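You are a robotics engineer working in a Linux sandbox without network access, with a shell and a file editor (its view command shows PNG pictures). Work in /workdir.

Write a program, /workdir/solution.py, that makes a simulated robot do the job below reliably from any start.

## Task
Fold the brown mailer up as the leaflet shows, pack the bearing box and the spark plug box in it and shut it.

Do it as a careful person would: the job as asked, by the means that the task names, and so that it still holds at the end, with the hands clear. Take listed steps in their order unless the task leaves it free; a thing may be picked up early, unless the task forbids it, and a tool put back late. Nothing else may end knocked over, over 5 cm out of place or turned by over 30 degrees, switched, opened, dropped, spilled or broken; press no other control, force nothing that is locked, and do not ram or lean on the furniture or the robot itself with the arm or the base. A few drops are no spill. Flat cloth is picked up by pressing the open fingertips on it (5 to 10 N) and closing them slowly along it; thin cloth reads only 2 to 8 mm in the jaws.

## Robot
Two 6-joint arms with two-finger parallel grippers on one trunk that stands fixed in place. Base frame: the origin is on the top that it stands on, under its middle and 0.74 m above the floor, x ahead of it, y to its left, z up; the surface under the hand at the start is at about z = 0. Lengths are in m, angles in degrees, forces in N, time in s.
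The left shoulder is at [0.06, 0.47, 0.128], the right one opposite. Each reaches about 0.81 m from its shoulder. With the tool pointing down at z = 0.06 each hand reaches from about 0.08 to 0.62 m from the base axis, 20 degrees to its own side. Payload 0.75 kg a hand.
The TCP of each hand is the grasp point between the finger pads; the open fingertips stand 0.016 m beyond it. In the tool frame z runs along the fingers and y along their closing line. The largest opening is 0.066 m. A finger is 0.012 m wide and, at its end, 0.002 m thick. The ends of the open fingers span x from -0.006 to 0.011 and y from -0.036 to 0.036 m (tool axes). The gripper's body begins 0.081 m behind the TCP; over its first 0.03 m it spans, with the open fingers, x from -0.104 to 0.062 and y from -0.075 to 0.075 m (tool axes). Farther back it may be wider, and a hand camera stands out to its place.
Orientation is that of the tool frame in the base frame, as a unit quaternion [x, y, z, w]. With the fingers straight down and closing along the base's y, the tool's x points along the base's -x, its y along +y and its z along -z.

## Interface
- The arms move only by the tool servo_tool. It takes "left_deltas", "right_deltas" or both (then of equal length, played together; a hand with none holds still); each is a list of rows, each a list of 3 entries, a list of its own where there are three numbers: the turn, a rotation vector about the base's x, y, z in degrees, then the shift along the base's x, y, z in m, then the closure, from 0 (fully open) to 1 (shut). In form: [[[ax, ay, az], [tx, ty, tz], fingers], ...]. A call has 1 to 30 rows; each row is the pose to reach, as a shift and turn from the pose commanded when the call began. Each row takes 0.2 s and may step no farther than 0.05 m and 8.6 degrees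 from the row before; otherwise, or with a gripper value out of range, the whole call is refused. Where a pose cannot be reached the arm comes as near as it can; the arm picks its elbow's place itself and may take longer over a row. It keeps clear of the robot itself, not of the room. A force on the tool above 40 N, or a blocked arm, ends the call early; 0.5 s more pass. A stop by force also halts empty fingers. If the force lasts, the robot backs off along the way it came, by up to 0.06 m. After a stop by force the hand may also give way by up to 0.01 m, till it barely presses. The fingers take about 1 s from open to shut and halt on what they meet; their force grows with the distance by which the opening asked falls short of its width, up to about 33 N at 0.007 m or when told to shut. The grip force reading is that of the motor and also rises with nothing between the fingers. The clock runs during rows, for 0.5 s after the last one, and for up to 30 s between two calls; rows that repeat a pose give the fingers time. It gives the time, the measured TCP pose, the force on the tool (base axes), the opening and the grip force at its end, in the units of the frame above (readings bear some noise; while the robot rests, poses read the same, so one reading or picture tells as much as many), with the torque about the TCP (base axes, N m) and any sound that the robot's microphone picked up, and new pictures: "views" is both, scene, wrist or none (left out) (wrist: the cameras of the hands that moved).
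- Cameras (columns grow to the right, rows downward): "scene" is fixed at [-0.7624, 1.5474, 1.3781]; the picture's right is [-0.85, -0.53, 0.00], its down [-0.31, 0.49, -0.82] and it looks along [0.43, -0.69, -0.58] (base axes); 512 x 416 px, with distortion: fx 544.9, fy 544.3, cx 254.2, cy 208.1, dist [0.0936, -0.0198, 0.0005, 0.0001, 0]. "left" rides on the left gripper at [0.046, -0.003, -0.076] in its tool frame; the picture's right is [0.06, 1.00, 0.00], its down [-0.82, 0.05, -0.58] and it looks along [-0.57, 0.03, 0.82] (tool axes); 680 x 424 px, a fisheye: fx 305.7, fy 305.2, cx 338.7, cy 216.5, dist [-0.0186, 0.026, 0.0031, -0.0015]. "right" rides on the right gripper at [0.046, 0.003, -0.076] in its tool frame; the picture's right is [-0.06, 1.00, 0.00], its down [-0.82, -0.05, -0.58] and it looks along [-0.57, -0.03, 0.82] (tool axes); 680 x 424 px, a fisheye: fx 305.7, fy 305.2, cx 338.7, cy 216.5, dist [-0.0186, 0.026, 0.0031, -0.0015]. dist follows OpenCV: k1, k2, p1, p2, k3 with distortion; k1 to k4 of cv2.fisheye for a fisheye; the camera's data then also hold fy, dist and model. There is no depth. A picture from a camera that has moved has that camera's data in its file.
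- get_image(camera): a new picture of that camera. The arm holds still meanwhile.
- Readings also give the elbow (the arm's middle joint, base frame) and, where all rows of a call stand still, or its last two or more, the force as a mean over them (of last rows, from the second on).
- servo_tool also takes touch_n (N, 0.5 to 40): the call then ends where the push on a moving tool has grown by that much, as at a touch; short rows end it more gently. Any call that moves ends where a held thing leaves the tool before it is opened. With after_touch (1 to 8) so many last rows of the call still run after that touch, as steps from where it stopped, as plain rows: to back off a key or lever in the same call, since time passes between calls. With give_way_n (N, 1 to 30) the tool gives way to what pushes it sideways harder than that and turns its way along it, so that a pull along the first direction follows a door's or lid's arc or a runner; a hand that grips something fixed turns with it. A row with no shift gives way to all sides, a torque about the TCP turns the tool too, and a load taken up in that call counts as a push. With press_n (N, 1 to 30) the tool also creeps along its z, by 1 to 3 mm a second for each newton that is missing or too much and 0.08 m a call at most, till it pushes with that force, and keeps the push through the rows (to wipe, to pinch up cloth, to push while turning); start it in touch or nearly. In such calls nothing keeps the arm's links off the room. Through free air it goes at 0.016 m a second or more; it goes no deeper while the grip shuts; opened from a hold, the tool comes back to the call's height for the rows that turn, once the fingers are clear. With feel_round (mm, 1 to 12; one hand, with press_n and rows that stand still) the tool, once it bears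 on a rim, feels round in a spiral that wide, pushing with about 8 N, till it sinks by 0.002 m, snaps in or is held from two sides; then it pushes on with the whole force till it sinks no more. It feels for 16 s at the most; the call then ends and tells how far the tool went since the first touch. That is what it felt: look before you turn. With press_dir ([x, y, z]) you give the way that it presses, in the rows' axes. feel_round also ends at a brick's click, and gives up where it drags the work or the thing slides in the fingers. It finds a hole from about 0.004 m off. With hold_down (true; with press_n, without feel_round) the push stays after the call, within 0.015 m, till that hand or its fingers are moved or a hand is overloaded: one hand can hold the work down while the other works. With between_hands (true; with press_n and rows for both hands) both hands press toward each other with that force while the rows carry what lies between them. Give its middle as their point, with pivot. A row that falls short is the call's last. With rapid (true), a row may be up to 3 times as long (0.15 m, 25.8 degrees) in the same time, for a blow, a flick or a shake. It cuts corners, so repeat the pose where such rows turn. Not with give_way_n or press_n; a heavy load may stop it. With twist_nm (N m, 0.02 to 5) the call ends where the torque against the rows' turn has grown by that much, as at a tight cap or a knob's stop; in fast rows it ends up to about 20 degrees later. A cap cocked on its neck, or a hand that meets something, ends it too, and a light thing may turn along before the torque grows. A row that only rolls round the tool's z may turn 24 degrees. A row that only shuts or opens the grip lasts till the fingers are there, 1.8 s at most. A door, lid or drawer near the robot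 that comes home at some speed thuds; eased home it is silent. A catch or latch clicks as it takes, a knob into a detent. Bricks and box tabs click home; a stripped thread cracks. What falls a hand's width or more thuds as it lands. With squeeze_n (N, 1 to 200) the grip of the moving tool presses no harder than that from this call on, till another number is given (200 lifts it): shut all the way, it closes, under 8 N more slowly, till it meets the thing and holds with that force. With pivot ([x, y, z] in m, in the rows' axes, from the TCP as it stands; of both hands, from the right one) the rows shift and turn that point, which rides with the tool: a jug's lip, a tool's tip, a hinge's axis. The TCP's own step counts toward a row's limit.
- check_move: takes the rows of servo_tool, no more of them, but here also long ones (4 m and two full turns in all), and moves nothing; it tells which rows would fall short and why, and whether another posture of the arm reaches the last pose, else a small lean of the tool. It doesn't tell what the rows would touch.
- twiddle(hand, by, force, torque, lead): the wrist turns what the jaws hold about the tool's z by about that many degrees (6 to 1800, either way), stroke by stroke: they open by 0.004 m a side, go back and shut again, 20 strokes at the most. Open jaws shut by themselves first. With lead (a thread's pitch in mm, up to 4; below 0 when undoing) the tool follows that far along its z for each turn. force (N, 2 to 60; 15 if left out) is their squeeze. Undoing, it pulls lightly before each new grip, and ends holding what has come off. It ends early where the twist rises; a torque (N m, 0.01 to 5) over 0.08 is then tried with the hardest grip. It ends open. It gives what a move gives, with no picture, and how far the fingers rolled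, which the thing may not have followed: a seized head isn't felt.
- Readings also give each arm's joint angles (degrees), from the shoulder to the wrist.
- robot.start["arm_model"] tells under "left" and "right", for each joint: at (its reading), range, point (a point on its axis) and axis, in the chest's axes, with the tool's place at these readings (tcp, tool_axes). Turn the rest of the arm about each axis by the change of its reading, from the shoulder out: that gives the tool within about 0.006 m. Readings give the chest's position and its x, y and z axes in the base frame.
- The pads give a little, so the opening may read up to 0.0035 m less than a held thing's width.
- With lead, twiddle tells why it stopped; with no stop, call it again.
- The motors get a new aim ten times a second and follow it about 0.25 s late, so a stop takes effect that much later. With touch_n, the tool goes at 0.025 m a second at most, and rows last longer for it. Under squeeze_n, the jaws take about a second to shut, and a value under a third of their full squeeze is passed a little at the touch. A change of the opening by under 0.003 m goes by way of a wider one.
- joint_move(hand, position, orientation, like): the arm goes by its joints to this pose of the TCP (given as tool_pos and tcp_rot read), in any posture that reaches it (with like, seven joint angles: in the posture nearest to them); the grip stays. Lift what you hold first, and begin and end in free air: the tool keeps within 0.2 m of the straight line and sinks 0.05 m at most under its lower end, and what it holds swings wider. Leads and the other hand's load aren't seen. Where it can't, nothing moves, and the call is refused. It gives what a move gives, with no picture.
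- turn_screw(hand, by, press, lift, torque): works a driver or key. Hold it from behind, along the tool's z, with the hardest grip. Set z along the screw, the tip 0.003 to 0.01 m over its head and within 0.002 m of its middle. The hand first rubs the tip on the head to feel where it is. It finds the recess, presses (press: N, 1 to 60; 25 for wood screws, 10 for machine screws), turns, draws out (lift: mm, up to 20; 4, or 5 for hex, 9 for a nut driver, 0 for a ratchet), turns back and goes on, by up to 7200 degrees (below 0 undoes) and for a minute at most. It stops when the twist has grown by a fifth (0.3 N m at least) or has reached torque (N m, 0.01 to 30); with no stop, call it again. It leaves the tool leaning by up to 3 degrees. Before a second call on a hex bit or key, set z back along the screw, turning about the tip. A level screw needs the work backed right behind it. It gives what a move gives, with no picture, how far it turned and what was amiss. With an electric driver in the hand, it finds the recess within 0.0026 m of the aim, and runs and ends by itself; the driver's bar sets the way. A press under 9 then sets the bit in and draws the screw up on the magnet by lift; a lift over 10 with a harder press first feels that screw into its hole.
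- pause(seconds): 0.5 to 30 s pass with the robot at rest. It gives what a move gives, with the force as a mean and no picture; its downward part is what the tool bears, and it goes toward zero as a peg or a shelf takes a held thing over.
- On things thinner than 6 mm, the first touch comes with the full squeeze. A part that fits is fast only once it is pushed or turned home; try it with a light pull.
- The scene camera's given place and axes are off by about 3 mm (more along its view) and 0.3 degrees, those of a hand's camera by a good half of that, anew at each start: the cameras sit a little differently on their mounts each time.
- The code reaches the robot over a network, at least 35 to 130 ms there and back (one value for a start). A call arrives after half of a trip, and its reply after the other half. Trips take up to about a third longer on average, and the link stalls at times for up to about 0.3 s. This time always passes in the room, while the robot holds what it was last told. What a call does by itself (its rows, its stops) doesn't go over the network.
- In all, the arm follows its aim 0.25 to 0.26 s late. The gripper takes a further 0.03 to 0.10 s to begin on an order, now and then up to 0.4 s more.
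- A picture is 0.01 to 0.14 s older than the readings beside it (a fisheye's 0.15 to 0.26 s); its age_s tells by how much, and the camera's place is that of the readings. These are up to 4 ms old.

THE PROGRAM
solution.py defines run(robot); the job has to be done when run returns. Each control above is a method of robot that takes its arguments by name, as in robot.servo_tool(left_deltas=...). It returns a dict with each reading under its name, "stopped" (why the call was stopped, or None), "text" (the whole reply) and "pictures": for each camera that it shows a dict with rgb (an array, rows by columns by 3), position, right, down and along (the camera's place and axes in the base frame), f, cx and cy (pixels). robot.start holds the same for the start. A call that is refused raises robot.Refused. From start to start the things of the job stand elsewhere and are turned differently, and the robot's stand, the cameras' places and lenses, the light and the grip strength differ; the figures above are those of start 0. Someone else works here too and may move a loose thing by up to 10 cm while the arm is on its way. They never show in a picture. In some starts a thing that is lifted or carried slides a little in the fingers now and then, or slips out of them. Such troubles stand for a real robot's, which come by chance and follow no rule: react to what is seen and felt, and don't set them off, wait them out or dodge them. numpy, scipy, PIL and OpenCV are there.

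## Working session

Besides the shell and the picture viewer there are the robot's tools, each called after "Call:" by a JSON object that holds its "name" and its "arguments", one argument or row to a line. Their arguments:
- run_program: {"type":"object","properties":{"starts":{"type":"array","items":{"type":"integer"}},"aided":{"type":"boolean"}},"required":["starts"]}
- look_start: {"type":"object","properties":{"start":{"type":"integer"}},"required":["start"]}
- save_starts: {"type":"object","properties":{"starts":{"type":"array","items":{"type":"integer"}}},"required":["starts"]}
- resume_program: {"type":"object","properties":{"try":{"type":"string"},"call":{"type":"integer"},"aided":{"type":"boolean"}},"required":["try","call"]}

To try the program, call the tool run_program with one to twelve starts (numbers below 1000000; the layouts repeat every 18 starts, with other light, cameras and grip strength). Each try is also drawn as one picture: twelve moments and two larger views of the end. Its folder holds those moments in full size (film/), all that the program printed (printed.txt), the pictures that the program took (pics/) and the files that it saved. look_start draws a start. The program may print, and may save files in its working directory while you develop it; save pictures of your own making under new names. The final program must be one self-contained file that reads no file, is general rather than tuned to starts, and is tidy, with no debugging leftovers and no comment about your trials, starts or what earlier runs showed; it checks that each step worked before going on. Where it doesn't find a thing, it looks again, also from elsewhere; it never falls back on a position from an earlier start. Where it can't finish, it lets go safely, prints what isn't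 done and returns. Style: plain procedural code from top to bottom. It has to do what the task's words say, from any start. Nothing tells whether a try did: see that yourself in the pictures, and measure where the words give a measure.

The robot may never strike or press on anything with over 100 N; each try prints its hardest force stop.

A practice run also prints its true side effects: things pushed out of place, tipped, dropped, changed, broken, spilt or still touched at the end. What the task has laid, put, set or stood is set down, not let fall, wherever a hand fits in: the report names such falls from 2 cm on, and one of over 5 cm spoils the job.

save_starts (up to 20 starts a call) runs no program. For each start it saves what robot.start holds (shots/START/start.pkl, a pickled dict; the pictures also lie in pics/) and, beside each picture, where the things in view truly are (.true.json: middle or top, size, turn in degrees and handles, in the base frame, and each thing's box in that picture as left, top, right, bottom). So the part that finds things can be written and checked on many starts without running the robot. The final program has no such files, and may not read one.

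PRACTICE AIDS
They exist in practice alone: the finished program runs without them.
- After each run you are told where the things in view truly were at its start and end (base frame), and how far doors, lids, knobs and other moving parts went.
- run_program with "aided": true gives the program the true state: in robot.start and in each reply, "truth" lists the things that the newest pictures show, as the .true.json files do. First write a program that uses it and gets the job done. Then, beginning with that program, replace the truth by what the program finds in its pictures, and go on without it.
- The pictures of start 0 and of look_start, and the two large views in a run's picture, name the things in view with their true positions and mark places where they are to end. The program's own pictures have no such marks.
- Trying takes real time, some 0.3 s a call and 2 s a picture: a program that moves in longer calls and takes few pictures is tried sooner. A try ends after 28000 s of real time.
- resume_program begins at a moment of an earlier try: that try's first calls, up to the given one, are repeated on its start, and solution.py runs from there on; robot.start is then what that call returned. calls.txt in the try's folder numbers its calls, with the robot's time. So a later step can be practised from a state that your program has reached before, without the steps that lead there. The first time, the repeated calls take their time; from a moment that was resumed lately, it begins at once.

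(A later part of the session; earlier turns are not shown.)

```bash
cd /workdir; sed -n 420,600p src/50_job.py; cat src/40_hands.py src/35_look.py
```

```text
def bend_wing(hand):
    """Turn a wing between loosely shut fingers, which spares the lid's own crease."""
    wing, angles = hand + " lid wing", S["angles"]
    hold_wall(other(hand))

    def at(angle):
        lid = np.interp(angle - angles[wing], (0, 30), (angles["lid"], 84 - angles["back wall"]))
        return flap_grasp(hand, wing, (112 * SIDE[hand], 183), {"lid": lid, wing: angle}, 30)

    begin = at(angles[wing])
    travel(hand, backed(begin, 70), 0.04)
    move(hand, begin, step=0.012)
    settle(hand)
    move(hand, begin, opening=0.004, rest=4)
    move(hand, *[at(angle) for angle in np.linspace(angles[wing], 115, 8)], step=0.01)
    wait(3)
    move(hand, at(95), at(80), at(65), step=0.01, opening=0.012)
    move(hand, at(65), opening=0.03, rest=2)
    move(hand, backed(at(65), 70), step=0.015)
    release_wall(other(hand))
    look({wing: 63, "lid": 10}, spot=(0, 30, 90))


def flatten_wing(hand):
    """Push a half-bent wing on and pinch it against the lid, so that it stays square."""
    s, wing, R = SIDE[hand], hand + " lid wing", pointing(hand, 55, 5, 0)
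    hold_wall(other(hand))

    def at(angle, force=3, off=3):
        return finger_stop(wing, (120 * s, 175), {wing: angle}, R, -Y, 0.064, force, off)

    def pinch(opening):
        return finger_stop("lid", (46 * s, 172), {}, R, Y, opening, 0, 1)

    begin = S["angles"][wing]
    travel(hand, backed(at(begin, 0, 18)[0], 70), 0.064)
    move(hand, at(begin, 0, 18), step=0.012)
    move(hand, *[at(angle) for angle in np.linspace(begin, 125, 5)], step=0.006)
    move(hand, pinch(0.045), pinch(0.016), step=0.003, rest=4)
    wait(5)
    move(hand, pinch(0.064), step=0.005, rest=3)
    move(hand, backed(S[hand]["goal"], 90), step=0.012)
    release_wall(other(hand))
    look({wing: 95, "lid": 12}, spot=(0, 30, 90))


def hold_rim():
    hold_down("right", (91, -8, 66), pointing("right", 45, 0, 0), opening=0.06)


def bend_tuck():
    angles = S["angles"]
    hold_rim()

    def at(angle):
        lid = np.interp(angle - angles["tuck flap"], (0, 60), (angles["lid"], 87 - angles["back wall"]))
        return flap_grasp("left", "tuck flap", (-20, 247), {"lid": lid, "tuck flap": angle}, 15)

    begin = at(angles["tuck flap"])
    travel("left", backed(begin, 70), 0.04)
    move("left", begin, step=0.012)
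    settle("left")
    move("left", begin, opening=0.004, rest=4)
    move("left", *[at(angle) for angle in np.linspace(angles["tuck flap"], 100, 8)], step=0.01)
    wait(5)
    move("left", at(85), at(70), at(55), step=0.01, opening=0.012)
    move("left", at(55), opening=0.03, rest=2)
    move("left", backed(at(55), 60), step=0.015)
    let_go("right")
    look({"tuck flap": 47, "lid": 11}, spot=(0, 30, 110))


def shut_lid():
    """One finger keeps the tuck flap bent and leads it behind the front wall; the other then presses the lid down."""
    hold_rim()

    def leaning(front):
        return turn(X * np.radians(max(front, -25))) @ pointing("left", 25, 0, 0)

    def on_tuck(lid, tuck, force=3.3, depth=38, slant=45, off=2):
        return finger_stop("tuck flap", (20, 229.2 + depth), {"back wall": 84, "lid": lid, "tuck flap": tuck},
                           leaning(lid - 96 + slant), -Y, 0.056, force, off)

    def on_lid(lid, front, force):
        return finger_stop("lid", (20, 184), {"back wall": 84, "lid": lid}, leaning(front), Y, 0.062, force, 2)

    lid, tuck = S["angles"]["lid"] + S["angles"]["back wall"] - 84, S["angles"]["tuck flap"]
    begin = on_tuck(lid, tuck, 0, 44, 55, 18)
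    travel("left", raised(begin[0], 40), 0.056)
    move("left", begin, step=0.012)
    settle("left")
    move("left", on_tuck(lid + 3, tuck + 15, 2, 44, 52), on_tuck(lid + 11, max(80, tuck + 20), 3.3, 42, 48), step=0.004)
    for angle in np.linspace(min(lid + 15, 70), 76, 5):
        move("left", on_tuck(angle, 100), step=0.005)
    move("left", on_lid(80, 15, 4), on_lid(88, 5, 6), on_lid(96, 0, 8), on_lid(97, 0, 12), step=0.004)
    wait(3)
    move("left", on_lid(96, 0, 0), step=0.005)
    move("left", backed(S["left"]["goal"], 90), step=0.012)
    let_go("right")
    look({"lid": 97, "tuck flap": 82})


# ---------------------------------------------------------------- the job

def carry_out(what, done, step, *arguments):
    """Do a step till it is seen to be done."""
    for _ in range(4):
        if done():
            return
        try:
            step(*arguments)
        except Failed as trouble:
            print(f"{what}: {trouble}")
            withdraw()
            look_at_all()
    if not done():
        raise Failed(what)


def bend(flap, least, step, *arguments):
    carry_out(f"fold the {flap}", lambda: S["angles"][flap] >= least, step, *arguments)


def do_job():
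    calibrate()
    find_boxes()
    for name in BOXES:
        carry_out(f"move the {name} aside", lambda: out_of_the_way(name), put_aside, name)
    carry_out("turn the blank round", lambda: abs(off_by(facing_away(0.11, 0.05))[1]) < 0.25 and off_by(facing_away(0.13, 0.02))[0] < 0.07,
              place, 0.13, 0)
    bend("back wall", 20, start_back_wall)
    bend("front wall", 72, raise_front_wall)
    bend("back wall", 72, raise_back_wall)
    for hand in ("right", "left"):
        for end in ("back", "front"):
            bend(f"{hand} {end} ear", 72, fold_ear, hand, end)
    for hand in ("right", "left"):
        carry_out(f"lock the {hand} side", lambda: S["locked"][hand], lock_side, hand)
    for name in BOXES:
        carry_out(f"pack the {name}", lambda: packed(name), pack, name)
    for hand in ("right", "left"):
        bend(hand + " lid wing", 45, bend_wing, hand)
        bend(hand + " lid wing", 84, flatten_wing, hand)
    bend("tuck flap", 38, bend_tuck)
    bend("lid", 88, shut_lid)


def run(robot):
    set_up_arms(robot)
    S.update(angles=dict.fromkeys(FLAPS, 0.0), locked=dict.fromkeys(HANDS, False), prised={})
    try:
        do_job()
        print("The mailer is folded, packed and shut.")
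    except Failed as trouble:
        withdraw()
        print("Not done, with all that follows it:", trouble)


# ---------------------------------------------------------------- poses about the mailer (mm, degrees, its frame)

def other(hand):
    return HANDS[hand == "left"]


def pointing(hand, out, back, camera):
    """A tool pointing down whose body leans to the hand's own side and to the back.
    Its camera stands at a bearing from that side toward the back."""
    s, bearing = SIDE[hand], np.radians(camera)
    along = [-s * np.tan(np.radians(out)), -np.tan(np.radians(back)), -1]
    return tool_pose(np.zeros(3), along, np.array([s * np.cos(bearing), np.sin(bearing), 0]))[:3, :3]


def facing(out, lean, camera, pitch=0):
    """A tool pointing down whose fingers close along out. It leans toward out and pitches away from its camera."""
    across = np.cross(Z, out)
    R = tool_pose(np.zeros(3), -out * np.tan(np.radians(lean)) - Z, across * np.sign(across @ camera))[:3, :3]
    return R @ turn(Y * np.radians(pitch))


def tip_at(point, R, toward=-Z, opening=0.0, base=None):
    """The pose whose fingertips reach just to this point in the direction toward."""
    half = np.array([5.75, opening * 500 + 2, 0])
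    middle = np.asarray(point, float) - toward * (np.abs(toward @ R) @ half)
    return (S["M"] if base is None else base) @ frame(R, (middle - R @ [2.75, 0, 1000 * TIP]) / 1000)


def finger_at(point, R, side, opening):
    """The pose that has the end of the finger on this side at the point."""
    end = [2.75, np.sign(side @ R[:, 1]) * (opening * 500 + 1), 1000 * TIP]
    return S["M"] @ frame(R, (np.asarray(point, float) - R @ end) / 1000)


def backed(pose, by):
    return pose @ frame(p=-Z * by / 1000)


def above(hand, pose, height):
    """This far (mm) back from a pose, and not so near the arm's own foot that the elbow must lean back."""
    pose = backed(pose, height)
    away = (pose[:3, 3] - S[hand]["points"][0]) * (1, 1, 0)
    return frame(p=unit(away) * max(0, 0.19 - np.linalg.norm(away)) * height / 100) @ pose


def raised(pose, by):
    return frame(p=Z * by / 1000) @ pose


def pushing(pose, force):
    """A stop at which the fingertips exert this force (N)."""
    return pose, S["M"][:3, :3] @ force


def flap_frame(flap, changes):
    """Where a flap lies when these angles differ from those last seen."""
    return panel_frames({**S["angles"], **changes})[flap]


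def side_angles(hand, outer, top, inner):
    return {hand + " outer wall": outer, hand + " wall top": top, hand + " inner wall": inner}


def push_stop(flap, spot, changes, R, force, off=0):
    """The stop at which the shut fingertips push on a spot of a flap's outer face, or stand off it."""
    T = flap_frame(flap, changes)
    return pushing(tip_at(apply(T, [*spot, -off]), R, T[:3, 2]), T[:3, 2] * force)


def finger_stop(flap, spot, changes, R, side, opening, force, off=0):
    """The stop at which one of the open fingers pushes on a spot of a flap's outer face, or stands off it."""
    T = flap_frame(flap, changes)
    return (*pushing(finger_at(apply(T, [*spot, -off]), R, side, opening), T[:3, 2] * force), opening)


def hook_stop(flap, edge, out, changes, R, force, depth=18):
    """The stop at which a finger reaches so deep under a flap's edge: on its pad, or with its end on the face."""
    T = flap_frame(flap, changes)
    way = R[:, 2] if R[:, 2] @ T[:3, 2] < 0 else T[:3, :3] @ -out
    return pushing(finger_at(apply(T, [*edge, 0]) + way * depth, R, out, 0.03), T[:3, 2] * force)


def wall_stop(hand, v, z, pitch, force=0, lean=0, opening=0.0095, u=94.8):
    """The stop at which the fingers straddle a side wall, the outer one at u, and press downward."""
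    s = SIDE[hand]
    return pushing(finger_at((s * u, v, z), facing(s * X, lean, Y, pitch), s * X, opening), -Z * force)


def flap_grasp(hand, flap, spot, changes, slant):
    """The pose that has a flap of the lid between the fingers, which point toward the lid's crease and inward."""
    s, slant, T = SIDE[hand], np.radians(slant), flap_frame(flap, changes)
    R = T[:3, :3] @ tool_pose(np.zeros(3), [-s * np.sin(slant), -np.cos(slant), 0], s * X)[:3, :3]
    return S["M"] @ frame(R, (apply(T, [*spot, CARD / 2]) - R @ [2.75, 0, 1000 * TIP]) / 1000)


# ---------------------------------------------------------------- holding the mailer and letting go

def hold_down(hand, point, R, force=18, opening=0.0):
    pose = tip_at(point, R, opening=opening)
    travel(hand, backed(pose, 100), opening)
    move(hand, backed(pose, 10), step=0.015)
    settle(hand)
    move(hand, pose, pushing(pose, -Z * force), step=0.003)


def hold_base(hand):
    hold_down(hand, (23 * SIDE[hand], 7, CARD), pointing(hand, 11, -20, 94))


def hold_flat_side(hand):
    hold_down(hand, (150 * SIDE[hand], 0, CARD), pointing(hand, 44, 0, 0), opening=0.064)


def let_go(hand, by=100):
    pose = S[hand]["goal"]
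    play({hand: fill(hand, [pose, raised(pose, 8)], 0.004)})
    move(hand, backed(raised(pose, 8), by), step=0.02)


def hold_wall(hand):
    """Pinch this hand's finished side wall and press it on the bench."""
    pose = wall_stop(hand, -25, 44, 16)[0]
    travel(hand, raised(pose, 76), 0.04)
    move(hand, pose, step=0.012)
    settle(hand)
    move(hand, pose, opening=0.0, rest=4)
    move(hand, pushing(pose, -Z * 10), step=0.003)


def release_wall(hand):
    pose = S[hand]["goal"]
    move(hand, pose)
    move(hand, pose, opening=0.035, rest=4)
    move(hand, raised(pose, 75), step=0.015)


def step_away(hand, way, by):
    move(hand, frame(p=S["M"][:3, :3] @ unit(way) * by / 1000) @ S[hand]["goal"], step=0.008)


def withdraw():
    """Slacken both hands, part their fingers and draw them back out of the work."""
    for hand in HANDS:
        start_afresh(hand)
    for hand in HANDS:
        for way in (partial(above, hand), raised):
            pose = raised(S[hand]["goal"], 4)
            try:
                move(hand, pose, step=0.002, opening=S[hand]["opening"])
                move(hand, pose, opening=min(max(S[hand]["opening"] + 0.01, 0.025), OPEN_WIDTH), rest=3)
                move(hand, way(pose, 110 if pose[2, 3] < 0.16 else 50 * (pose[2, 3] < 0.22)), step=0.012)
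                break
            except Failed as trouble:
                print("drawing back:", trouble)


# ---------------------------------------------------------------- looking

EYE = (0.15, 0.23, 0.27)                       # for the left hand; the right one mirrors it
VIEWS = [(EYE, 0), ((0.27, 0.25, 0.3), 15), ((0.12, 0.2, 0.33), -20)]
CALIBRATION_EYES = [(EYE, 0), ((0.29, 0.21, 0.22), 25), ((0.2, 0.22, 0.17), -35), ((0.12, 0.2, 0.21), 40)]
BOX_VIEWS = [((0.13, 0.28, 0.3), (0.25, 0.3, 0)), ((0.22, 0.26, 0.3), (0.05, 0.28, 0)), (EYE, (0.25, 0.02, 0)),
             ((0.2, 0.38, 0.28), (0.3, 0.42, 0)), ((0.16, 0.2, 0.3), (0.02, 0.14, 0))]


def own_side(hand, point):
    return np.multiply(point, (1, -SIDE[hand], 1))


def viewing(hand, eye, target, roll=0):
    """The tool's pose when its camera looks from eye at target."""
    along = unit(target - eye)
    down = unit(Z - along * along[2])
    R = np.column_stack([np.cross(down, along), down, along]) @ turn(Z * np.radians(roll) * SIDE[hand])
    return frame(R, eye) @ inverse(S[hand]["mount"])


def take_pictures(poses):
    play({hand: route(hand, pose, OPEN_WIDTH) for hand, pose in poses.items()}, rest=1)
    return [photograph(hand) for hand in poses]


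def photograph(hand):
    picture = S["robot"].get_image(camera=hand)["pictures"][hand]
    return sort_pixels(dict(picture, camera=hand, q=S[hand]["q"], pose=where(hand) @ S[hand]["mount"]))


def look(expected=None, hands=HANDS, spot=(0, 10, 30)):
    """Measure where the mailer lies and how its flaps stand. Those in expected have just been moved to about these angles."""
    for eye, roll in VIEWS:
        target = apply(S["M"], np.divide(spot, 1000))
        pictures = take_pictures({hand: viewing(hand, own_side(hand, eye), target, roll) for hand in hands})
        if follow_mailer(pictures, expected or {}) or recover_mailer(pictures, expected or {}):
            return
    raise Failed("the mailer is not seen in any shape that it should have")


def look_at_all():
    look(dict(S["angles"]))


def calibrate():
    pictures = []
    for eye, roll in CALIBRATION_EYES:
        target = apply(S["M"], MIDDLE) if pictures else np.array([0.16, 0, 0])
        pictures += take_pictures({hand: viewing(hand, own_side(hand, eye), target, roll) for hand in HANDS})
        if len(pictures) == 2:
            find_blank(pictures)
    for hand in HANDS:
        fit_mount(hand, [picture for picture in pictures if picture["camera"] == hand])
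    fit_offsets([picture for picture in pictures if place_camera(picture)])
    return pictures


def find_boxes(names=BOXES):
    missing = list(names)
    for eye, target in BOX_VIEWS:
        pictures = take_pictures({hand: viewing(hand, own_side(hand, eye), own_side(hand, target)) for hand in HANDS})
        missing = [name for name in missing if not find_box(name, pictures)]
        if not missing:
            return
    raise Failed("find the " + " and the ".join(missing))


def look_at_box(name, hand):
    if not find_box(name, [photograph(hand)]):
        find_boxes([name])
```

```bash
cd /workdir; cat src/30_sight.py src/32_mailer_sight.py
```

```text
# ---------------------------------------------------------------- pictures

FINGER_OUTLINE = np.array([(10.6, 46, 1), (9.1, 33, 16), (-1.2, 33, 16), (-7.4, 34.9, 1)]) / 1000    # an open fingertip
BENCH_COLOUR = np.array([0.85, 1.0, 0.95])     # its red, green and blue in white light


def project(picture, pose, points):
    """The pixels at which a hand's camera with this pose sees points."""
    x, y, z = np.moveaxis((points - pose[:3, 3]) @ pose[:3, :3], -1, 0)
    side = np.hypot(x, y) + 1e-12
    angle = np.minimum(np.arctan2(side, z), 1.6)
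    scale = angle * np.polyval([*picture["dist"][::-1], 1], angle ** 2) / side
    return np.stack([picture["f"] * x * scale + picture["cx"], picture["fy"] * y * scale + picture["cy"]], axis=-1)


def blurred(image, width):
    return cv2.GaussianBlur(np.float32(image), (0, 0), width)


def balance_for(rgb):
    """The gains that take a camera's colour cast out of its pictures and make the green bench as bright as 100."""
    pixels = blurred(rgb, 2).reshape(-1, 3) + 4
    pixels = pixels[(pixels[:, 1] > 50) & (pixels[:, 1] > 0.92 * pixels[:, 2])]
    red = pixels[:, 0] / pixels[:, 1]
    return 100 * BENCH_COLOUR / np.median(pixels[red < np.percentile(red, 3) * 1.06], axis=0)


def sort_pixels(picture):
    """Add to a picture its colours, and for each pixel a vote: 1 for card, 0 where the robot is in the way, else -1."""
    colours = (blurred(picture["rgb"], 0.8) + 4) * np.float32(S[picture["camera"]]["balance"])
    red, green, blue = np.moveaxis(np.log(blurred(colours, 0.8)), -1, 0)
    red, yellow, light = red - green, green - blue, np.log(colours.mean(axis=2))
    card = (red + 0.5 * yellow > 0.15) & (red > 0.06 + 0.12 * yellow) & (red < yellow + 0.12) & (yellow < 0.65)
    robot = np.uint8((light < np.log(68)) & (red > -0.1) & ~card)
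    robot = cv2.morphologyEx(cv2.medianBlur(robot, 5), cv2.MORPH_OPEN, np.ones((5, 5)))
    ring = 0.052 * np.array([(np.cos(a), np.sin(a), 0) for a in np.arange(12) * np.pi / 6])
    for z in np.arange(0, 0.3, 0.03):          # the mast
        outline = project(picture, picture["pose"], np.vstack([ring + Z * z, ring + Z * (z + 0.03)]))
        cv2.fillConvexPoly(robot, cv2.convexHull(np.int32(outline)), 1)
    picture.update(colours=colours, light=light, red=colours[..., 0] - colours[..., 1],
                   votes=np.float32(np.where(card, 1, np.where(robot, 0, -1))))
    return picture


def sample(image, pixels):
    return cv2.remap(image, np.float32(pixels), None, cv2.INTER_LINEAR)


def normals_of(pixels, ahead):
    along = ahead - pixels
    return along[:, ::-1] * (1, -1) / (np.linalg.norm(along, axis=1, keepdims=True) + 1e-9)


def across(image, pixels, normals, steps):
    """For each pixel, a row of the image's values along its normal."""
    return sample(image, pixels[:, None] + normals[:, None] * np.asarray(steps)[:, None])


def peaks(strength, steps):
    """For each row of strength, the step at which it peaks and the peak's height."""
    height = strength.max(axis=1)
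    near = np.abs(np.arange(len(steps)) - strength.argmax(axis=1)[:, None]) < 5
    weight = near * np.maximum(strength - 0.5 * height[:, None], 0) + 1e-12
    return weight @ steps / weight.sum(axis=1), height


def fit(misses, begin, likely, spread, tolerance, rounds=3):
    """The values near begin that make misses(values) small, with little regard for those beyond the tolerance.
    spread tells how far each may well lie from its likely value."""
    values, steps = np.array(begin, float), np.diag(spread)[spread > 0]
    first = misses(values)
    J = np.array([misses(values + 1e-3 * step) - first for step in steps]) / 1e-3
    for k in range(rounds):
        miss_now = misses(values) if k else first
        weighted = J / (1 + (miss_now / tolerance) ** 2)
        off = (values - likely)[spread > 0] / spread[spread > 0]
        values -= np.linalg.solve(weighted @ J.T + np.eye(len(J)), weighted @ miss_now + off) @ steps
    return values


def fit_mount(hand, pictures):
    """Correct the place of a hand's camera by where it sees the fingertips, which are dark in every picture."""
    brightest = blurred(np.max([picture["rgb"].mean(axis=2) for picture in pictures], axis=0), 0.7)
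    outlines = (FINGER_OUTLINE, FINGER_OUTLINE[::-1] * (1, -1, 1))
    points, ahead = (np.concatenate([np.linspace(a + (b - a) * begin, a + (b - a) * (begin + 0.6), 10)
                                     for outline in outlines for a, b in zip(outline, outline[1:])]) for begin in (0.2, 0.21))
    shift = np.zeros(3)

    def seen(shift, points):
        return project(pictures[0], frame(p=shift) @ S[hand]["mount"], points)

    for reach in (16, 8, 3):
        pixels, steps = seen(shift, points), np.arange(-reach, reach + 0.1, 0.5)
        normals = normals_of(pixels, seen(shift, ahead))
        inside, outside = (across(brightest, pixels, normals, steps + side) for side in (1, -1))
        found = pixels + normals * peaks(outside - inside, steps)[0][:, None]
        shift = fit(lambda shift: ((seen(shift, points) - found) * normals).sum(axis=1), shift, 0, np.full(3, 0.003), reach / 4)
    S[hand]["mount"] = frame(p=shift) @ S[hand]["mount"]


# ---------------------------------------------------------------- the mailer in pictures
# A guess is one array: the mailer's x, y and turn, its flaps' angles, and corrections to each picture's joint angles.

FLAPS = list(PANELS)[1:]
ANGLES = slice(3, 3 + len(FLAPS))


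def list_edges():
    """Points along all outlines, each with its panel's number, the way out and the length that it stands for."""
    rows = []
    for number, (_, _, _, outline) in enumerate(PANELS.values()):
        outline = np.array(outline, float)
        sense = np.sign(cv2.contourArea(np.float32(outline), True))
        for a, b in zip(outline, np.roll(outline, -1, axis=0)):
            count = int(np.linalg.norm(b - a) / 7.01)
            rows += [(number, *a + (b - a) * (k + 0.5) / count, *unit(b - a)[::-1] * (sense, -sense))
                     for k in range(count)]
    rows = np.array(rows)
    return rows[:, 0].astype(int), np.insert(rows[:, 1:3], 2, CARD / 2, axis=1), np.insert(rows[:, 3:], 2, 0, axis=1)


def draw_blank():
    """The flat blank at two dots a millimetre, each dot holding its panel's number."""
    chart = np.full((1200, 1200), 255, np.uint8)
    for number, (_, _, _, outline) in enumerate(PANELS.values()):
        cv2.fillPoly(chart, [np.int32(np.round(np.multiply(outline, 2) + 600))], number)
    return chart


EDGE_PANEL, EDGE_POINT, EDGE_OUT = list_edges()
CHART = draw_blank()
OUTLINES = [np.concatenate([np.linspace((*a, CARD / 2), (*b, CARD / 2), int(np.hypot(*np.subtract(a, b)) / 30) + 1, False)
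                            for a, b in zip(outline, outline[1:] + outline[:1])]) for _, _, _, outline in PANELS.values()]


def guess_now(pictures):
    M = S["M"]
    return np.r_[M[:2, 3], np.arctan2(M[1, 0], M[0, 0]), [S["angles"][flap] for flap in FLAPS], np.zeros(6 * len(pictures))]


def lying_at(x, y, heading):
    return frame(turn(Z * heading), (x, y, 0))


def unfold_guess(pictures, guess):
    """The panels' frames and the cameras' poses in the mailer's frame (mm)."""
    cameras = []
    for picture, correction in zip(pictures, guess[ANGLES.stop:].reshape(-1, 6)):
        arm = S[picture["camera"]]
        pose = forward(arm, picture["q"] + arm["offset"] + correction)[0] @ arm["mount"]
        cameras.append(inverse(lying_at(*guess[:3])) @ pose)
        cameras[-1][:3, 3] *= 1000
    return np.array(list(panel_frames(dict(zip(FLAPS, guess[ANGLES]))).values())), cameras


def moved_with(frames, points):
    return np.einsum("nij,nj->ni", frames[:, :3, :3], points) + frames[:, :3, 3]


def first_hit(frames, eye, points):
    """How far (mm) beyond each point the ray from the eye through it first meets card."""
    begin = np.einsum("kji,kj->ki", frames[:, :3, :3], eye - frames[:, :3, 3])[:, None]
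    rays = (points - eye) @ frames[:, :3, :3]
    share = (np.array([0.3, CARD - 0.3])[:, None, None] - begin[..., 2]) / (rays[..., 2] + 1e-9)
    u, v = (np.clip(2 * (begin[..., k] + share * rays[..., k]) + 600.5, 0, 1199).astype(int) for k in (0, 1))
    hit = (CHART[v, u] == np.arange(len(frames))[:, None]) & (share > 0)
    return (np.where(hit, share, 9).min(axis=(0, 1)) - 1) * np.linalg.norm(points - eye, axis=1)


def visible_edges(picture, frames, camera):
    """The edges that should show in a picture, where card ends or hides card that lies farther off."""
    T, eye = frames[EDGE_PANEL], camera[:3, 3]
    middle, out = moved_with(T, EDGE_POINT), np.einsum("nij,nj->ni", T[:, :3, :3], EDGE_OUT)
    along = np.cross(T[:, :3, 2], out)
    aside = np.cross(along, middle - eye)
    aside *= (np.sign((aside * out).sum(axis=1)) / np.linalg.norm(aside, axis=1))[:, None]
    flat = EDGE_POINT + np.outer(np.sign((aside * T[:, :3, 2]).sum(axis=1)), Z * CARD / 2)
    points = moved_with(T, flat)
    before, behind = first_hit(frames, eye, np.vstack([points - 0.7 * aside, points + 2.5 * aside])).reshape(2, -1)
    keep = (before > -9) & (behind > 9)
    pixels, ahead, beside = project(picture, camera, np.array([points, points + along, points + aside])[:, keep])
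    normals = normals_of(pixels, ahead)
    normals *= np.sign(((beside - pixels) * normals).sum(axis=1))[:, None]
    return dict(panel=EDGE_PANEL[keep], flat=flat[keep], pixels=pixels, normals=normals, alone=behind[keep] > 300,
                length=7 * np.linalg.norm(ahead - pixels, axis=1))


def covered(picture, frames, camera):
    """The votes of the pixels that the mailer should cover."""
    mask = np.zeros(picture["votes"].shape, np.uint8)
    pixels = project(picture, camera, np.concatenate([apply(T, outline) for T, outline in zip(frames, OUTLINES)]))
    for outline in np.split(np.int32(8 * pixels), np.cumsum([len(outline) for outline in OUTLINES])[:-1]):
        cv2.fillPoly(mask, [outline], 1, shift=3)
    return picture["votes"][mask > 0]


def shading_steps(picture, edges, steps):
    """How sharply the light changes, within card, at these steps across each edge."""
    lights, votes = ([across(picture[key], edges["pixels"], edges["normals"], steps + side * width) for side in (-1, 1)]
                     for key, width in (("light", 1.5), ("votes", 3)))
    return np.abs(lights[0] - lights[1]) * (np.minimum(*votes) > 0.5)


def merit(pictures, guess, with_edges):
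    """How well a guess explains the pictures, in pixels."""
    frames, cameras = unfold_guess(pictures, guess)
    total = 0
    for picture, camera in zip(pictures, cameras):
        total += covered(picture, frames, camera).sum()
        if with_edges:
            edges = visible_edges(picture, frames, camera)
            sharp = shading_steps(picture, edges, np.array([-3, -1.5, 0, 1.5])).max(axis=1)
            total += 8 * ((np.minimum(sharp / 0.2, 1) - 0.4) * (sharp > 0) * edges["length"] * ~edges["alone"]).sum()
    return total


def best_of(pictures, guess, changes, with_edges=False):
    return max((guess + change for change in changes), key=lambda guess: merit(pictures, guess, with_edges))


def climb(pictures, guess, ways, sizes):
    """Shift a guess along these ways, in ever smaller steps, while it covers more card."""
    best = merit(pictures, guess, False)
    for size in sizes:
        for way in [*ways] * 2:
            for step in (size * way, -size * way):
                while (better := merit(pictures, guess + step, False)) > best:
                    guess, best = guess + step, better
    return guess


def match_edges(picture, frames, camera, reach):
    """The visible edges with the pixels at which they are found, and the trust put in each."""
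    edges, steps = visible_edges(picture, frames, camera), np.arange(-reach, reach + 0.1, 0.5)
    red, votes = ([across(picture[key], edges["pixels"], edges["normals"], steps + side * width) for side in (-1, 1)]
                  for key, width in (("red", 1), ("votes", 3.5)))
    ends = (red[0] - red[1]) / 20 * (votes[0] > 0.5) * (votes[1] < -0.5)
    strength = np.where(edges["alone"][:, None], ends, shading_steps(picture, edges, steps) * 2)
    off, height = peaks(strength * np.exp(-0.5 * (steps / reach) ** 2), steps)
    edges.update(found=edges["pixels"] + edges["normals"] * off[:, None], off=off,
                 trust=(height > 0.2) * np.where(edges["alone"], 0.6, 0.2))
    return edges


def refine(pictures, guess, likely, spread, reaches):
    """Fit a guess to the edges found within each of these reaches (pixels) in turn."""
    def misses(guess):
        frames, cameras = unfold_guess(pictures, guess)
        return np.concatenate([
            ((project(picture, camera, moved_with(frames[edges["panel"]], edges["flat"])) - edges["found"])
             * edges["normals"]).sum(axis=1) * edges["trust"] for picture, camera, edges in zip(pictures, cameras, matches)])

    for reach in reaches:
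        frames, cameras = unfold_guess(pictures, guess)
        matches = [match_edges(picture, frames, camera, reach) for picture, camera in zip(pictures, cameras)]
        guess = fit(misses, guess, likely, spread, reach / 8)
    return guess, matches


def placing_ways(guess):
    """Changes of a guess by a millimetre, or by as much turn about the blank's middle."""
    ways = np.zeros((3, len(guess)))
    middle = turn(Z * guess[2]) @ MIDDLE
    ways[:, :3] = np.array([(1, 0, 0), (0, 1, 0), (6 * middle[1], -6 * middle[0], 6)]) / 1000
    return ways


def search_widely(pictures, guess, turns):
    """The best place for the mailer, from seeds all over the bench in front of the robot."""
    seeds = []
    for heading in guess[2] + np.radians(turns):
        places = [np.r_[np.subtract((x, y), (turn(Z * heading) @ MIDDLE)[:2]), heading, guess[3:]]
                  for x in np.arange(0.05, 0.4, 0.06) for y in np.arange(-0.18, 0.2, 0.06)]
        seed = best_of(pictures, 0, places)
        seeds.append(climb(pictures, seed, placing_ways(seed), (20, 8)))
    return best_of(pictures, 0, seeds)


def place_camera(picture):
    """Where the camera of a picture of the flat blank was, however far off its arm's readings are."""
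    likely = guess_now([picture])
    spread = np.r_[np.zeros(ANGLES.stop), np.radians([3, 2, 2, 3, 3, 3])]
    guess = climb([picture], likely, np.diag(spread)[ANGLES.stop:], (0.6, 0.3, 0.15))
    guess, (edges,) = refine([picture], guess, likely, 3 * spread, (24, 16, 10, 6, 3, 3))
    picture["seen from"] = unfold_guess([picture], guess)[1][0]
    return ((edges["trust"] > 0) & (np.abs(edges["off"]) < 1)).sum() > max(50, 0.8 * (edges["trust"] > 0).sum())


def find_blank(pictures):
    S["M"] = lying_at(0, 0, 0)
    S["M"] = lying_at(*search_widely(pictures, guess_now(pictures), np.arange(0, 360, 30))[:3])


def fit_offsets(pictures):
    """Find how far each joint's reading is off, and where the blank lies, from pictures taken in different postures."""
    marks = np.array([(u, v, 0) for u in (-100, 100) for v in (-60, 140)])

    def misses(values):
        found = []
        for picture in pictures:
            arm, offset = S[picture["camera"]], values[3:].reshape(2, 6)[HANDS.index(picture["camera"])]
            camera = forward(arm, picture["q"] + offset)[0] @ arm["mount"]
            found.append(1000 * apply(inverse(camera) @ lying_at(*values[:3]), marks / 1000)
                         - apply(inverse(picture["seen from"]), marks))
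        return np.ravel(found) / 2

    values = likely = np.r_[guess_now([])[:3], np.zeros(12)]
    for tolerance in (20, 5, 2):
        values = fit(misses, values, likely, np.r_[0.1, 0.1, 0.3, np.radians([1.2, 1, 1, 2.5, 2.5, 2.5] * 2)], tolerance)
    S["M"] = lying_at(*values[:3])
    for hand, offset in zip(HANDS, values[3:].reshape(2, 6)):
        S[hand]["offset"] = offset
        S[hand]["goal"] = forward(S[hand], S[hand]["wanted"] + offset)[0]
    return misses(values).reshape(len(pictures),-1)*2


def bending_way(guess, changes):
    way = np.zeros(len(guess))
    way[ANGLES] = [changes.get(flap, 0) for flap in FLAPS]
    return way


def scan_flaps(pictures, guess, flaps, changes, doubt):
    """Try these changes (degrees) on each flap in turn: with the flaps that hang on it, and with those turning back."""
    for flap in flaps:
        angle = guess[ANGLES][FLAPS.index(flap)]
        child = next((other for other in flaps if PANELS[other][0] == flap and "ear" not in other), None)
        for counter in (0, 1.5) if child else (0,):
            way = bending_way(guess, {flap: 1, child: -counter})
            tried = [change for change in changes if -20 * (PANELS[flap][0] != "base") - 1 < angle + change < 130]
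            change = max(tried + [0], key=lambda change: merit(pictures, guess + change * way, True) - doubt * abs(change) ** 0.7)
            guess, angle = guess + change * way, angle + change
    return guess


def fit_mailer(pictures, guess, moved):
    """Fit the mailer, starting from a guess. Keep the result and say so if it agrees with the pictures."""
    frames = unfold_guess([], guess)[0]
    tilted = [flap for flap, T in zip(FLAPS, frames[1:]) if T[2, 2] < 0.998]
    loose = [flap for flap in FLAPS if (flap in moved or flap in tilted) and (flap in tilted or "top" not in flap)]
    guess = scan_flaps(pictures, guess, [flap for flap in loose if flap in moved], np.arange(-96, 97, 6), 15)
    guess = climb(pictures, guess, placing_ways(guess), (4, 2))
    guess = scan_flaps(pictures, guess, loose, (-14, -8, -4, 4, 8, 14), 30)
    spread = np.r_[0.02, 0.02, 0.1, [6.0 * (flap in loose) for flap in FLAPS], np.full(6 * len(pictures), 0.004)]
    guess, matches = refine(pictures, guess, guess, spread, (10, 6, 4, 3))
    frames, cameras = unfold_guess(pictures, guess)
    votes = np.concatenate([covered(picture, frames, camera) for picture, camera in zip(pictures, cameras)])
    close = np.concatenate([np.abs(edges["off"][edges["alone"] & (edges["trust"] > 0)]) < 1.2 for edges in matches])
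    S['fit']=(guess,(votes < 0).sum() / (votes > 0).sum(),close.sum(),len(close))
    if (votes < 0).sum() > 0.07 * (votes > 0).sum() or close.sum() < max(50 * len(pictures), 0.8 * len(close)):
        return False
    S.update(M=lying_at(*guess[:3]), angles=dict(zip(FLAPS, guess[ANGLES])))
    return True


def follow_mailer(pictures, expected):
    guess = guess_now(pictures)
    hoped = bending_way(guess, {flap: angle - S["angles"][flap] for flap, angle in expected.items()})
    guess = climb(pictures, guess + hoped, placing_ways(guess), (8, 3))
    if hoped.any():
        guess = best_of(pictures, guess, np.outer(np.arange(-1, 0.35, 0.1), hoped), True)
    return fit_mailer(pictures, guess, expected)


def recover_mailer(pictures, expected):
    """Seek the mailer all over, and doubt every flap."""
    guess = guess_now(pictures)
    hoped = bending_way(guess, {flap: angle - S["angles"][flap] for flap, angle in expected.items()})
    seeds = [search_widely(pictures, guess + share * hoped, np.arange(-60, 61, 30)) for share in (0, 1)]
    guess = best_of(pictures, 0, seeds)
    guess = scan_flaps(pictures, guess, [flap for flap in FLAPS if "top" not in flap], np.arange(-96, 97, 8), 40)
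    return fit_mailer(pictures, climb(pictures, guess, placing_ways(guess), (8, 3)), FLAPS)
```

```bash
cd /workdir; cat src/33_box_sight.py; cat dev/aided.py dev/spy.py dev/devlib.py dev/main.py dev/dry.py dev/dd.py
```

```text
# ---------------------------------------------------------------- the two boxes in pictures

BOXES = {"bearing box": np.array([0.052, 0.052, 0.018]), "spark plug box": np.array([0.088, 0.024, 0.021])}


def box_corners(name, T):
    return apply(T, np.array([(x, y, z) for z in (0, 1) for x in (-0.5, 0.5) for y in (-0.5, 0.5)]) * BOXES[name])


def patches_of(name, picture):
    """The outlines of what has this box's colour: blue for the bearing, yellow for the spark plug."""
    red, green, blue = np.moveaxis(np.log(picture["colours"]), -1, 0)
    if name == "bearing box":
        coloured = (blue - green > 0.16) & (blue - red > 0.3)
    else:
        coloured = (green - blue > 0.42 + red - green) & (np.abs(red - green - 0.07) < 0.18) & (green > np.log(35))
    coloured = cv2.morphologyEx(cv2.medianBlur(np.uint8(coloured), 3), cv2.MORPH_CLOSE, np.ones((7, 7)))
    outlines = cv2.findContours(coloured, cv2.RETR_EXTERNAL, cv2.CHAIN_APPROX_SIMPLE)[0]
    return [cv2.convexHull(np.float32(outline)) for outline in outlines if cv2.contourArea(outline) > 350]


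def point_under(picture, pixel, height):
    """The point at this height that shows at a pixel."""
    lens = np.array([(picture["f"], 0, picture["cx"]), (0, picture["fy"], picture["cy"]), (0, 0, 1)])
    flat = cv2.fisheye.undistortPoints(np.reshape(pixel, (1, 1, 2)).astype(float), lens, np.array(picture["dist"]))
    ray = picture["pose"][:3, :3] @ [*flat.ravel(), 1]
    return picture["pose"][:3, 3] + ray * (height - picture["pose"][2, 3]) / min(ray[2], -1e-3)


def fit_box(name, picture, patch):
    """The pose at which a box looks most like a patch, and the share of their pixels that the two have in common."""
    def unlike(values):
        corners = box_corners(name, lying_at(*values * (0.001, 0.001, 0.03)))
        outline = cv2.convexHull(np.float32(project(picture, picture["pose"], corners)))
        common = cv2.intersectConvexConvex(outline, patch)[0]
        return -common / (cv2.contourArea(outline) + cv2.contourArea(patch) - common)

    x, y, _ = 1000 * point_under(picture, cv2.minAreaRect(patch)[0], BOXES[name][2] / 2)
    if not (-150 < x < 480 and abs(y) < 580):
        return 0, None
    begin = min((np.array([x, y, heading]) for heading in range(0, 105, 5)), key=unlike)
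    best = minimize(unlike, begin, method="Nelder-Mead",
                    options=dict(initial_simplex=begin + 3 * np.eye(4, 3), xatol=0.1, fatol=1e-3))
    return -best.fun, lying_at(*best.x * (0.001, 0.001, 0.03))


def find_box(name, pictures):
    """Note where a box lies if these pictures show all of it, and tell whether they do."""
    found = [(cv2.contourArea(patch), *fit_box(name, picture, patch))
             for picture in pictures for patch in patches_of(name, picture)]
    S['found']=found
    found = [option for option in found if option[1] > 0.8]
    if found:
        S[name] = max(found, key=lambda option: option[0] * option[1] ** 8)[2]
    return bool(found)
# truth in place of sight
sys.path.insert(0,'/workdir/dev'); import flat
from scipy.optimize import least_squares
def true_mailer():
    T={('brown mailer '+n if n!='brown mailer' else n):t for n,t in TRUTH.items() if t['call']>=TRUTH['brown mailer']['call']-1}
    if max(map(abs,true_angles().values()))<1 and len(T)>6: return flat.flatpose(T)
    return true_frame(TRUTH['brown mailer'])
def find_blank(pictures):
    record('blank',pictures); S['M']=true_mailer()
def fit_offsets(pictures):
    record('offsets',pictures); M=S['M']=true_mailer()
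    for hand in HANDS:
        arm=S[hand]; data=[]
        for pic in pictures:
            if pic['camera']==hand:
                C,n,e=flat.fitflat(pic,inverse(M)@pic['pose']); data.append((pic['q'],M@C@inverse(arm['mount']),n,e))
        def res(x):
            o=[]
            for q,T,n,e in data:
                F=forward(arm,q+x)[0]; o+=list((F[:3,3]-T[:3,3])*1000)+list(turn_vector(F[:3,:3]@T[:3,:3].T)*200)
            return np.r_[o,x*10]
        so=least_squares(res,np.zeros(6),loss='cauchy',f_scale=3); arm['offset']=so.x; log(hand,np.degrees(so.x).round(1),np.abs(so.fun[:-6]).reshape(-1,6).max(1).round(1),[(int(d[2]),round(float(d[3]),2)) for d in data])
def follow_mailer(pictures,moved):
    if S['robot']._calls-TRUTH['brown mailer']['call']>2 or any(S['robot']._calls-TRUTH.get(n,{'call':0})['call']>2 for n in moved if abs(S['angles'][n]-90)>0.1): pictures=pictures+[photograph('scene')]
    record('follow',pictures,moved); S['M']=true_mailer(); S['angles'].update(true_angles()); log(state_line(caller(),S['angles'],S['M']))
def find_box(name,picture):
    record('box',[picture],name); t=TRUTH.get(name)
    if t is None or S['robot']._calls-t['call']>1: return False
    S[name]=true_frame(t); log('   ',caller(),name,t['centre'],t['yaw'],t['tilt']); return True
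# truth after each move of chosen steps
SPY={'roll_side':'wall','pinch_side':'wall','press_tabs_home':'wall','shut_lid':'lid'}
_move=move
def move(hand,*a,**k):
    _move(hand,*a,**k); fr=sys._getframe(1)
    if fr.f_code.co_name in SPY and not DRY:
        S['robot'].get_image(camera=hand); A=true_angles(); t=TRUTH['brown mailer']; r=S['reply']
        tip=1000*apply(inverse(S['M'])@where(hand),[0.00275,0,TIP]); rel=1000*apply(inverse(S['M']),t['centre'])
        ks=[hand+' outer wall',hand+' wall top',hand+' inner wall',hand+' front ear',hand+' back ear','front wall','back wall'] if SPY[fr.f_code.co_name]=='wall' else ['lid','tuck flap','left lid wing','right lid wing','front wall','back wall']
        I=lambda v:' '.join('%d'%round(x) for x in v)
        log(f"      .{fr.f_code.co_name[:5]} {S['robot']._calls} [{I(A[n] for n in ks)}] tip {I(tip)} F {I(S['M'][:3,:3].T@r[hand+'_contact_force'])} op {r[hand+'_opening']*1000:.0f}/{r[hand+'_finger_force']:.0f} M {I(rel)} t{t['tilt']}")

# ---------------------------------------------------------------- DEV
import pickle, os, sys, time, builtins
np.set_printoptions(suppress=True, linewidth=200, precision=3)
T0=time.time(); RECORD=[]; ALL=[]; TRUTH={}; DRY=False; STAGE=[0]
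def log(*a):
    with open('log.txt','a') as f: builtins.print(*a,file=f)
def print(*a,**k):
    if not DRY: log('!!',*a)
    builtins.print(*a,**k)
def short(n): return ''.join(w[0] for w in n.split()) if ' ' in n else n
def true_frame(t): return frame(turn(Z*np.radians(t['yaw'])),np.array(t['centre'])-[0,0,t['size'][2]/2 if 'box' in t['name'] else t['centre'][2]])
def true_angles(): return {n:t['now'] for n,t in TRUTH.items() if 'now' in t}
class Counter:
    def __init__(s,r,n): s._r=r; s._calls=n; s.start=r.start; s.Refused=r.Refused; s.take(r.start)
    def take(s,out):
        for t in out.get('truth',[]): TRUTH[t['name'].replace('brown mailer ','')]=dict(t,call=s._calls)
    def __getattr__(s,k):
        f=getattr(s._r,k)
        def g(**kw):
            out=f(**kw); s._calls+=1; s.take(out)
            fr=sys._getframe(1); names=[]
            while fr and len(names)<7: names.append(f'{fr.f_code.co_name}:{fr.f_lineno}'); fr=fr.f_back
            ALL.append((s._calls,k,names,{h:S[h]['goal'] for h in HANDS},S.get('M'),{a:b for a,b in out.items() if a not in('pictures','truth','text')}))
            if out.get('heard') or out.get('stopped'): log('   ',s._calls,out.get('heard') or '',(out.get('stopped') or '')[:110])
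            return out
        return g
def checkpoint(name):
    d={k:v for k,v in S.items() if k not in('robot','reply')}; d['calls']=S['robot']._calls; d['TRUTH']=dict(TRUTH)
    pickle.dump(d,open(f'ck_{name}.pkl','wb'))
def restore(robot,run,name):
    d=pickle.load(open(f'/workdir/runs/{run}/ck_{name}.pkl','rb')); TRUTH.update(d.pop('TRUTH')); S.update(d); S['robot']=Counter(robot,d['calls']); S['reply']=robot.start
def state_line(tag,A,M):
    return f"{tag} n={S['robot']._calls} t={S['reply']['time']:.0f} r={time.time()-T0:.0f} ({M[0,3]*1000:.0f},{M[1,3]*1000:.0f},{np.degrees(np.arctan2(M[1,0],M[0,0])):.0f}) "+' '.join(f'{short(n)}={a:.0f}' for n,a in A.items() if abs(a-SHOWN.get(n,0))>2.5 and not SHOWN.update({n:a}))
SHOWN={}
def caller():
    fr=sys._getframe(2)
    while fr.f_code.co_name in('look','look_at_all','record'): fr=fr.f_back
    return fr.f_code.co_name
def record(kind,pictures,*args):
    slim=[{k:(cv2.imencode('.png',v)[1] if k=='rgb' else v) for k,v in p.items() if k not in('colours','light','red','votes')} for p in pictures]
    st={k:(dict(v) if isinstance(v,dict) else v) for k,v in S.items() if k not in('robot','reply')}
    pickle.dump(dict(kind=kind,tag=caller(),pictures=slim,args=args,S=st,truth=dict(TRUTH),call=S['robot']._calls),open(f"rec_{S['robot']._calls:04d}_{len(RECORD):03d}.pkl",'wb')); RECORD.append(1)

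_carry_out=carry_out
def carry_out(what,done,step,*a):
    def logged(*a):
        n=S['robot']._calls; checkpoint(str(n)); log('>',what,step.__name__,'ck',n); step(*a)
    _carry_out(what,done,logged,*a)
_set_up=set_up_arms
def set_up_arms(robot): _set_up(Counter(robot,0))
_run=run
def run(robot):
    import traceback
    try: globals().get('experiment',_run)(robot)
    except Exception:
        log(''.join(l for l in traceback.format_exc().splitlines(True) if not l.strip().startswith(('~','^')))[-1200:])
    log('END',S['robot']._calls,'real',round(time.time()-T0),'cpu',round(time.process_time()))
    pickle.dump((ALL,{h:S[h] for h in HANDS}),open('all.pkl','wb'))
# dry run of dev/exp.py (or argv[1]): clearance along every path
from off import *
import off, inspect
G=off.__dict__
LIM=float(os.environ.get('LIM',8))
def rooms(T,o,B,TB=np.eye(4),slope=True,near=14):
    Gr=gripper(o); rel=inverse(TB)@T; out={}
    def weigh(d,p):
        r=np.hypot(TIP*1000-p[:,2],np.maximum(0,np.abs(p[:,1])-o*500)) if slope else np.full(len(p),99.)
        return np.where(r[:,None]<near,99,d*np.maximum(1,60/np.maximum(r,1))[:,None])
    a=weigh(B.sd(apply(rel,Gr.pts)),Gr.pts); p=apply(inverse(rel),B.pts); b=weigh(Gr.sd(p),p)
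    for j,n in enumerate(B.names):
        i=a[:,j].argmin(); bb=b[B.own==j]; k=bb.min(0).argmin()
        out[n]=min((a[i,j],Gr.names[Gr.own[i]]),(bb[:,k].min(),Gr.names[k]))
    if slope:
        z=weigh(apply(T,Gr.pts)[:,2:3],Gr.pts)[:,0]; out['bench']=(z.min(),Gr.names[Gr.own[z.argmin()]])
    return out
def dplay(paths,**kw):
    st=[f for f in inspect.stack()[1:] if f.function not in('move','travel','take_pictures','look','go','hold_down','let_go','reach_under','step_away','hold_wall','release_wall')]; caller=st[0]
    free=any(f.function in('travel','take_pictures','slide_blank','carry') for f in inspect.stack()[1:3]) or os.environ.get('EVERY')
    for hand,path in paths.items():
        arm=S[hand]; q=arm['wanted']+arm['offset']; W={}; q5=99; lim=(99,0); op=arm['asked']; oh=other(hand)
        for k,(pose,f,op) in enumerate(path):
            q,bad=solve_joints(arm,pose,q,calm=0.015)
            if bad>0.004: print('UNREACH',hand,caller.function,caller.lineno,k,len(path),np.degrees(q).round()); raise SystemExit
            q5=min(q5,abs(np.degrees(q[4]))); l=np.degrees(np.minimum(q-arm['limits'][0],arm['limits'][1]-q)); lim=min(lim,(l.min(),l.argmin()+1))
            if (k%3 and k<len(path)-1) or (caller.function=='slide_blank' and (np.any(f) or np.any(arm['force']) or caller.lineno>53)): continue
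            T=to_mm(pose); og=paths[oh][min(k,len(paths[oh])-1)][0] if oh in paths else S[oh]['goal']
            R=rooms(T,op,world(S['angles']),slope=caller.function in('slide_blank','carry') or bool(os.environ.get('EVERY'))) if free else {}
            d=min((v,n) for n,v in rooms(T,op,gripper(S[oh]['asked']),to_mm(og),False).items()); R['*'+d[1]]=d[0]
            pts=apply(inverse(S['M']),forward(arm,q)[1])*1000; fa=world(S['angles']).sd(np.linspace(pts[2],pts[4],12)).min(0)-30; R['~'+world(S['angles']).names[fa.argmin()]]=(fa.min(),'forearm')
            for n,(d,p) in R.items():
                if d<W.get(n,(LIM,))[0]: W[n]=(d,p,round(100*(k+1)/len(path)))
        arm.update(goal=pose,force=f,wanted=q-arm['offset'],q=q-arm['offset'],asked=op,opening=op+0.007*(caller.function=='pick_up'))
        msg=' '.join(f'{p}/{short(n)}:{d:.0f}@{k}' for n,(d,p,k) in sorted(W.items(),key=lambda x:x[1])[:3])+(f' q5={q5:.0f}' if q5<15 else '')+(f' lim{lim[1]}={lim[0]:.0f}' if lim[0]<4 else '')
        if msg or os.environ.get('ALL'): print(hand[0],caller.function,caller.lineno,inspect.stack()[2].function,msg,np.degrees(q).round().astype(int))
    if caller.function=='press_tabs_home': S['clicks']=2
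nop=lambda *a,**k:None
import cam
TR=cam.truth(int(sys.argv[1]) if len(sys.argv)>1 else 7)
def find_blank(p): S['M']=true_frame(TR['brown mailer'])
def find_box(n,p):
    if n not in S: S[n]=true_frame(TR[n])
    return True
def follow(p,m):
    S['angles'].update(m); return True
    if 'left lid wing' in m or 'lid' in m: pass
G.update(fit_mount=nop,place_camera=nop,play=dplay,wait=nop,settle=nop,photograph=lambda h:dict(camera=h),fit_offsets=nop,find_blank=find_blank,find_box=find_box,follow_mailer=follow)
do_job()
# dry tools without running the job
import sys; _a=sys.argv; sys.argv=['x',os.environ.get('LAY','3') if 'os' in dir() else '3']
exec(open('/workdir/dev/dry.py').read().replace('do_job()\n','')); sys.argv=_a
def stage(M=(0.25,0),**k):
    S['M']=facing_away(*M); N={short(n):n for n in FLAPS}; S['angles']=dict.fromkeys(FLAPS,0.0); S['angles'].update({N[a]:b for a,b in k.items()})
    for h in HANDS:
        T=viewing(h,own_side(h,EYE),apply(S['M'],[0,0.01,0.03])); q=posture(h,T)[0]; S[h].update(goal=T,wanted=q,q=q,force=np.zeros(3),asked=OPEN_WIDTH)
EARS=dict(lfe=88,rfe=88,lbe=88,rbe=88)
```

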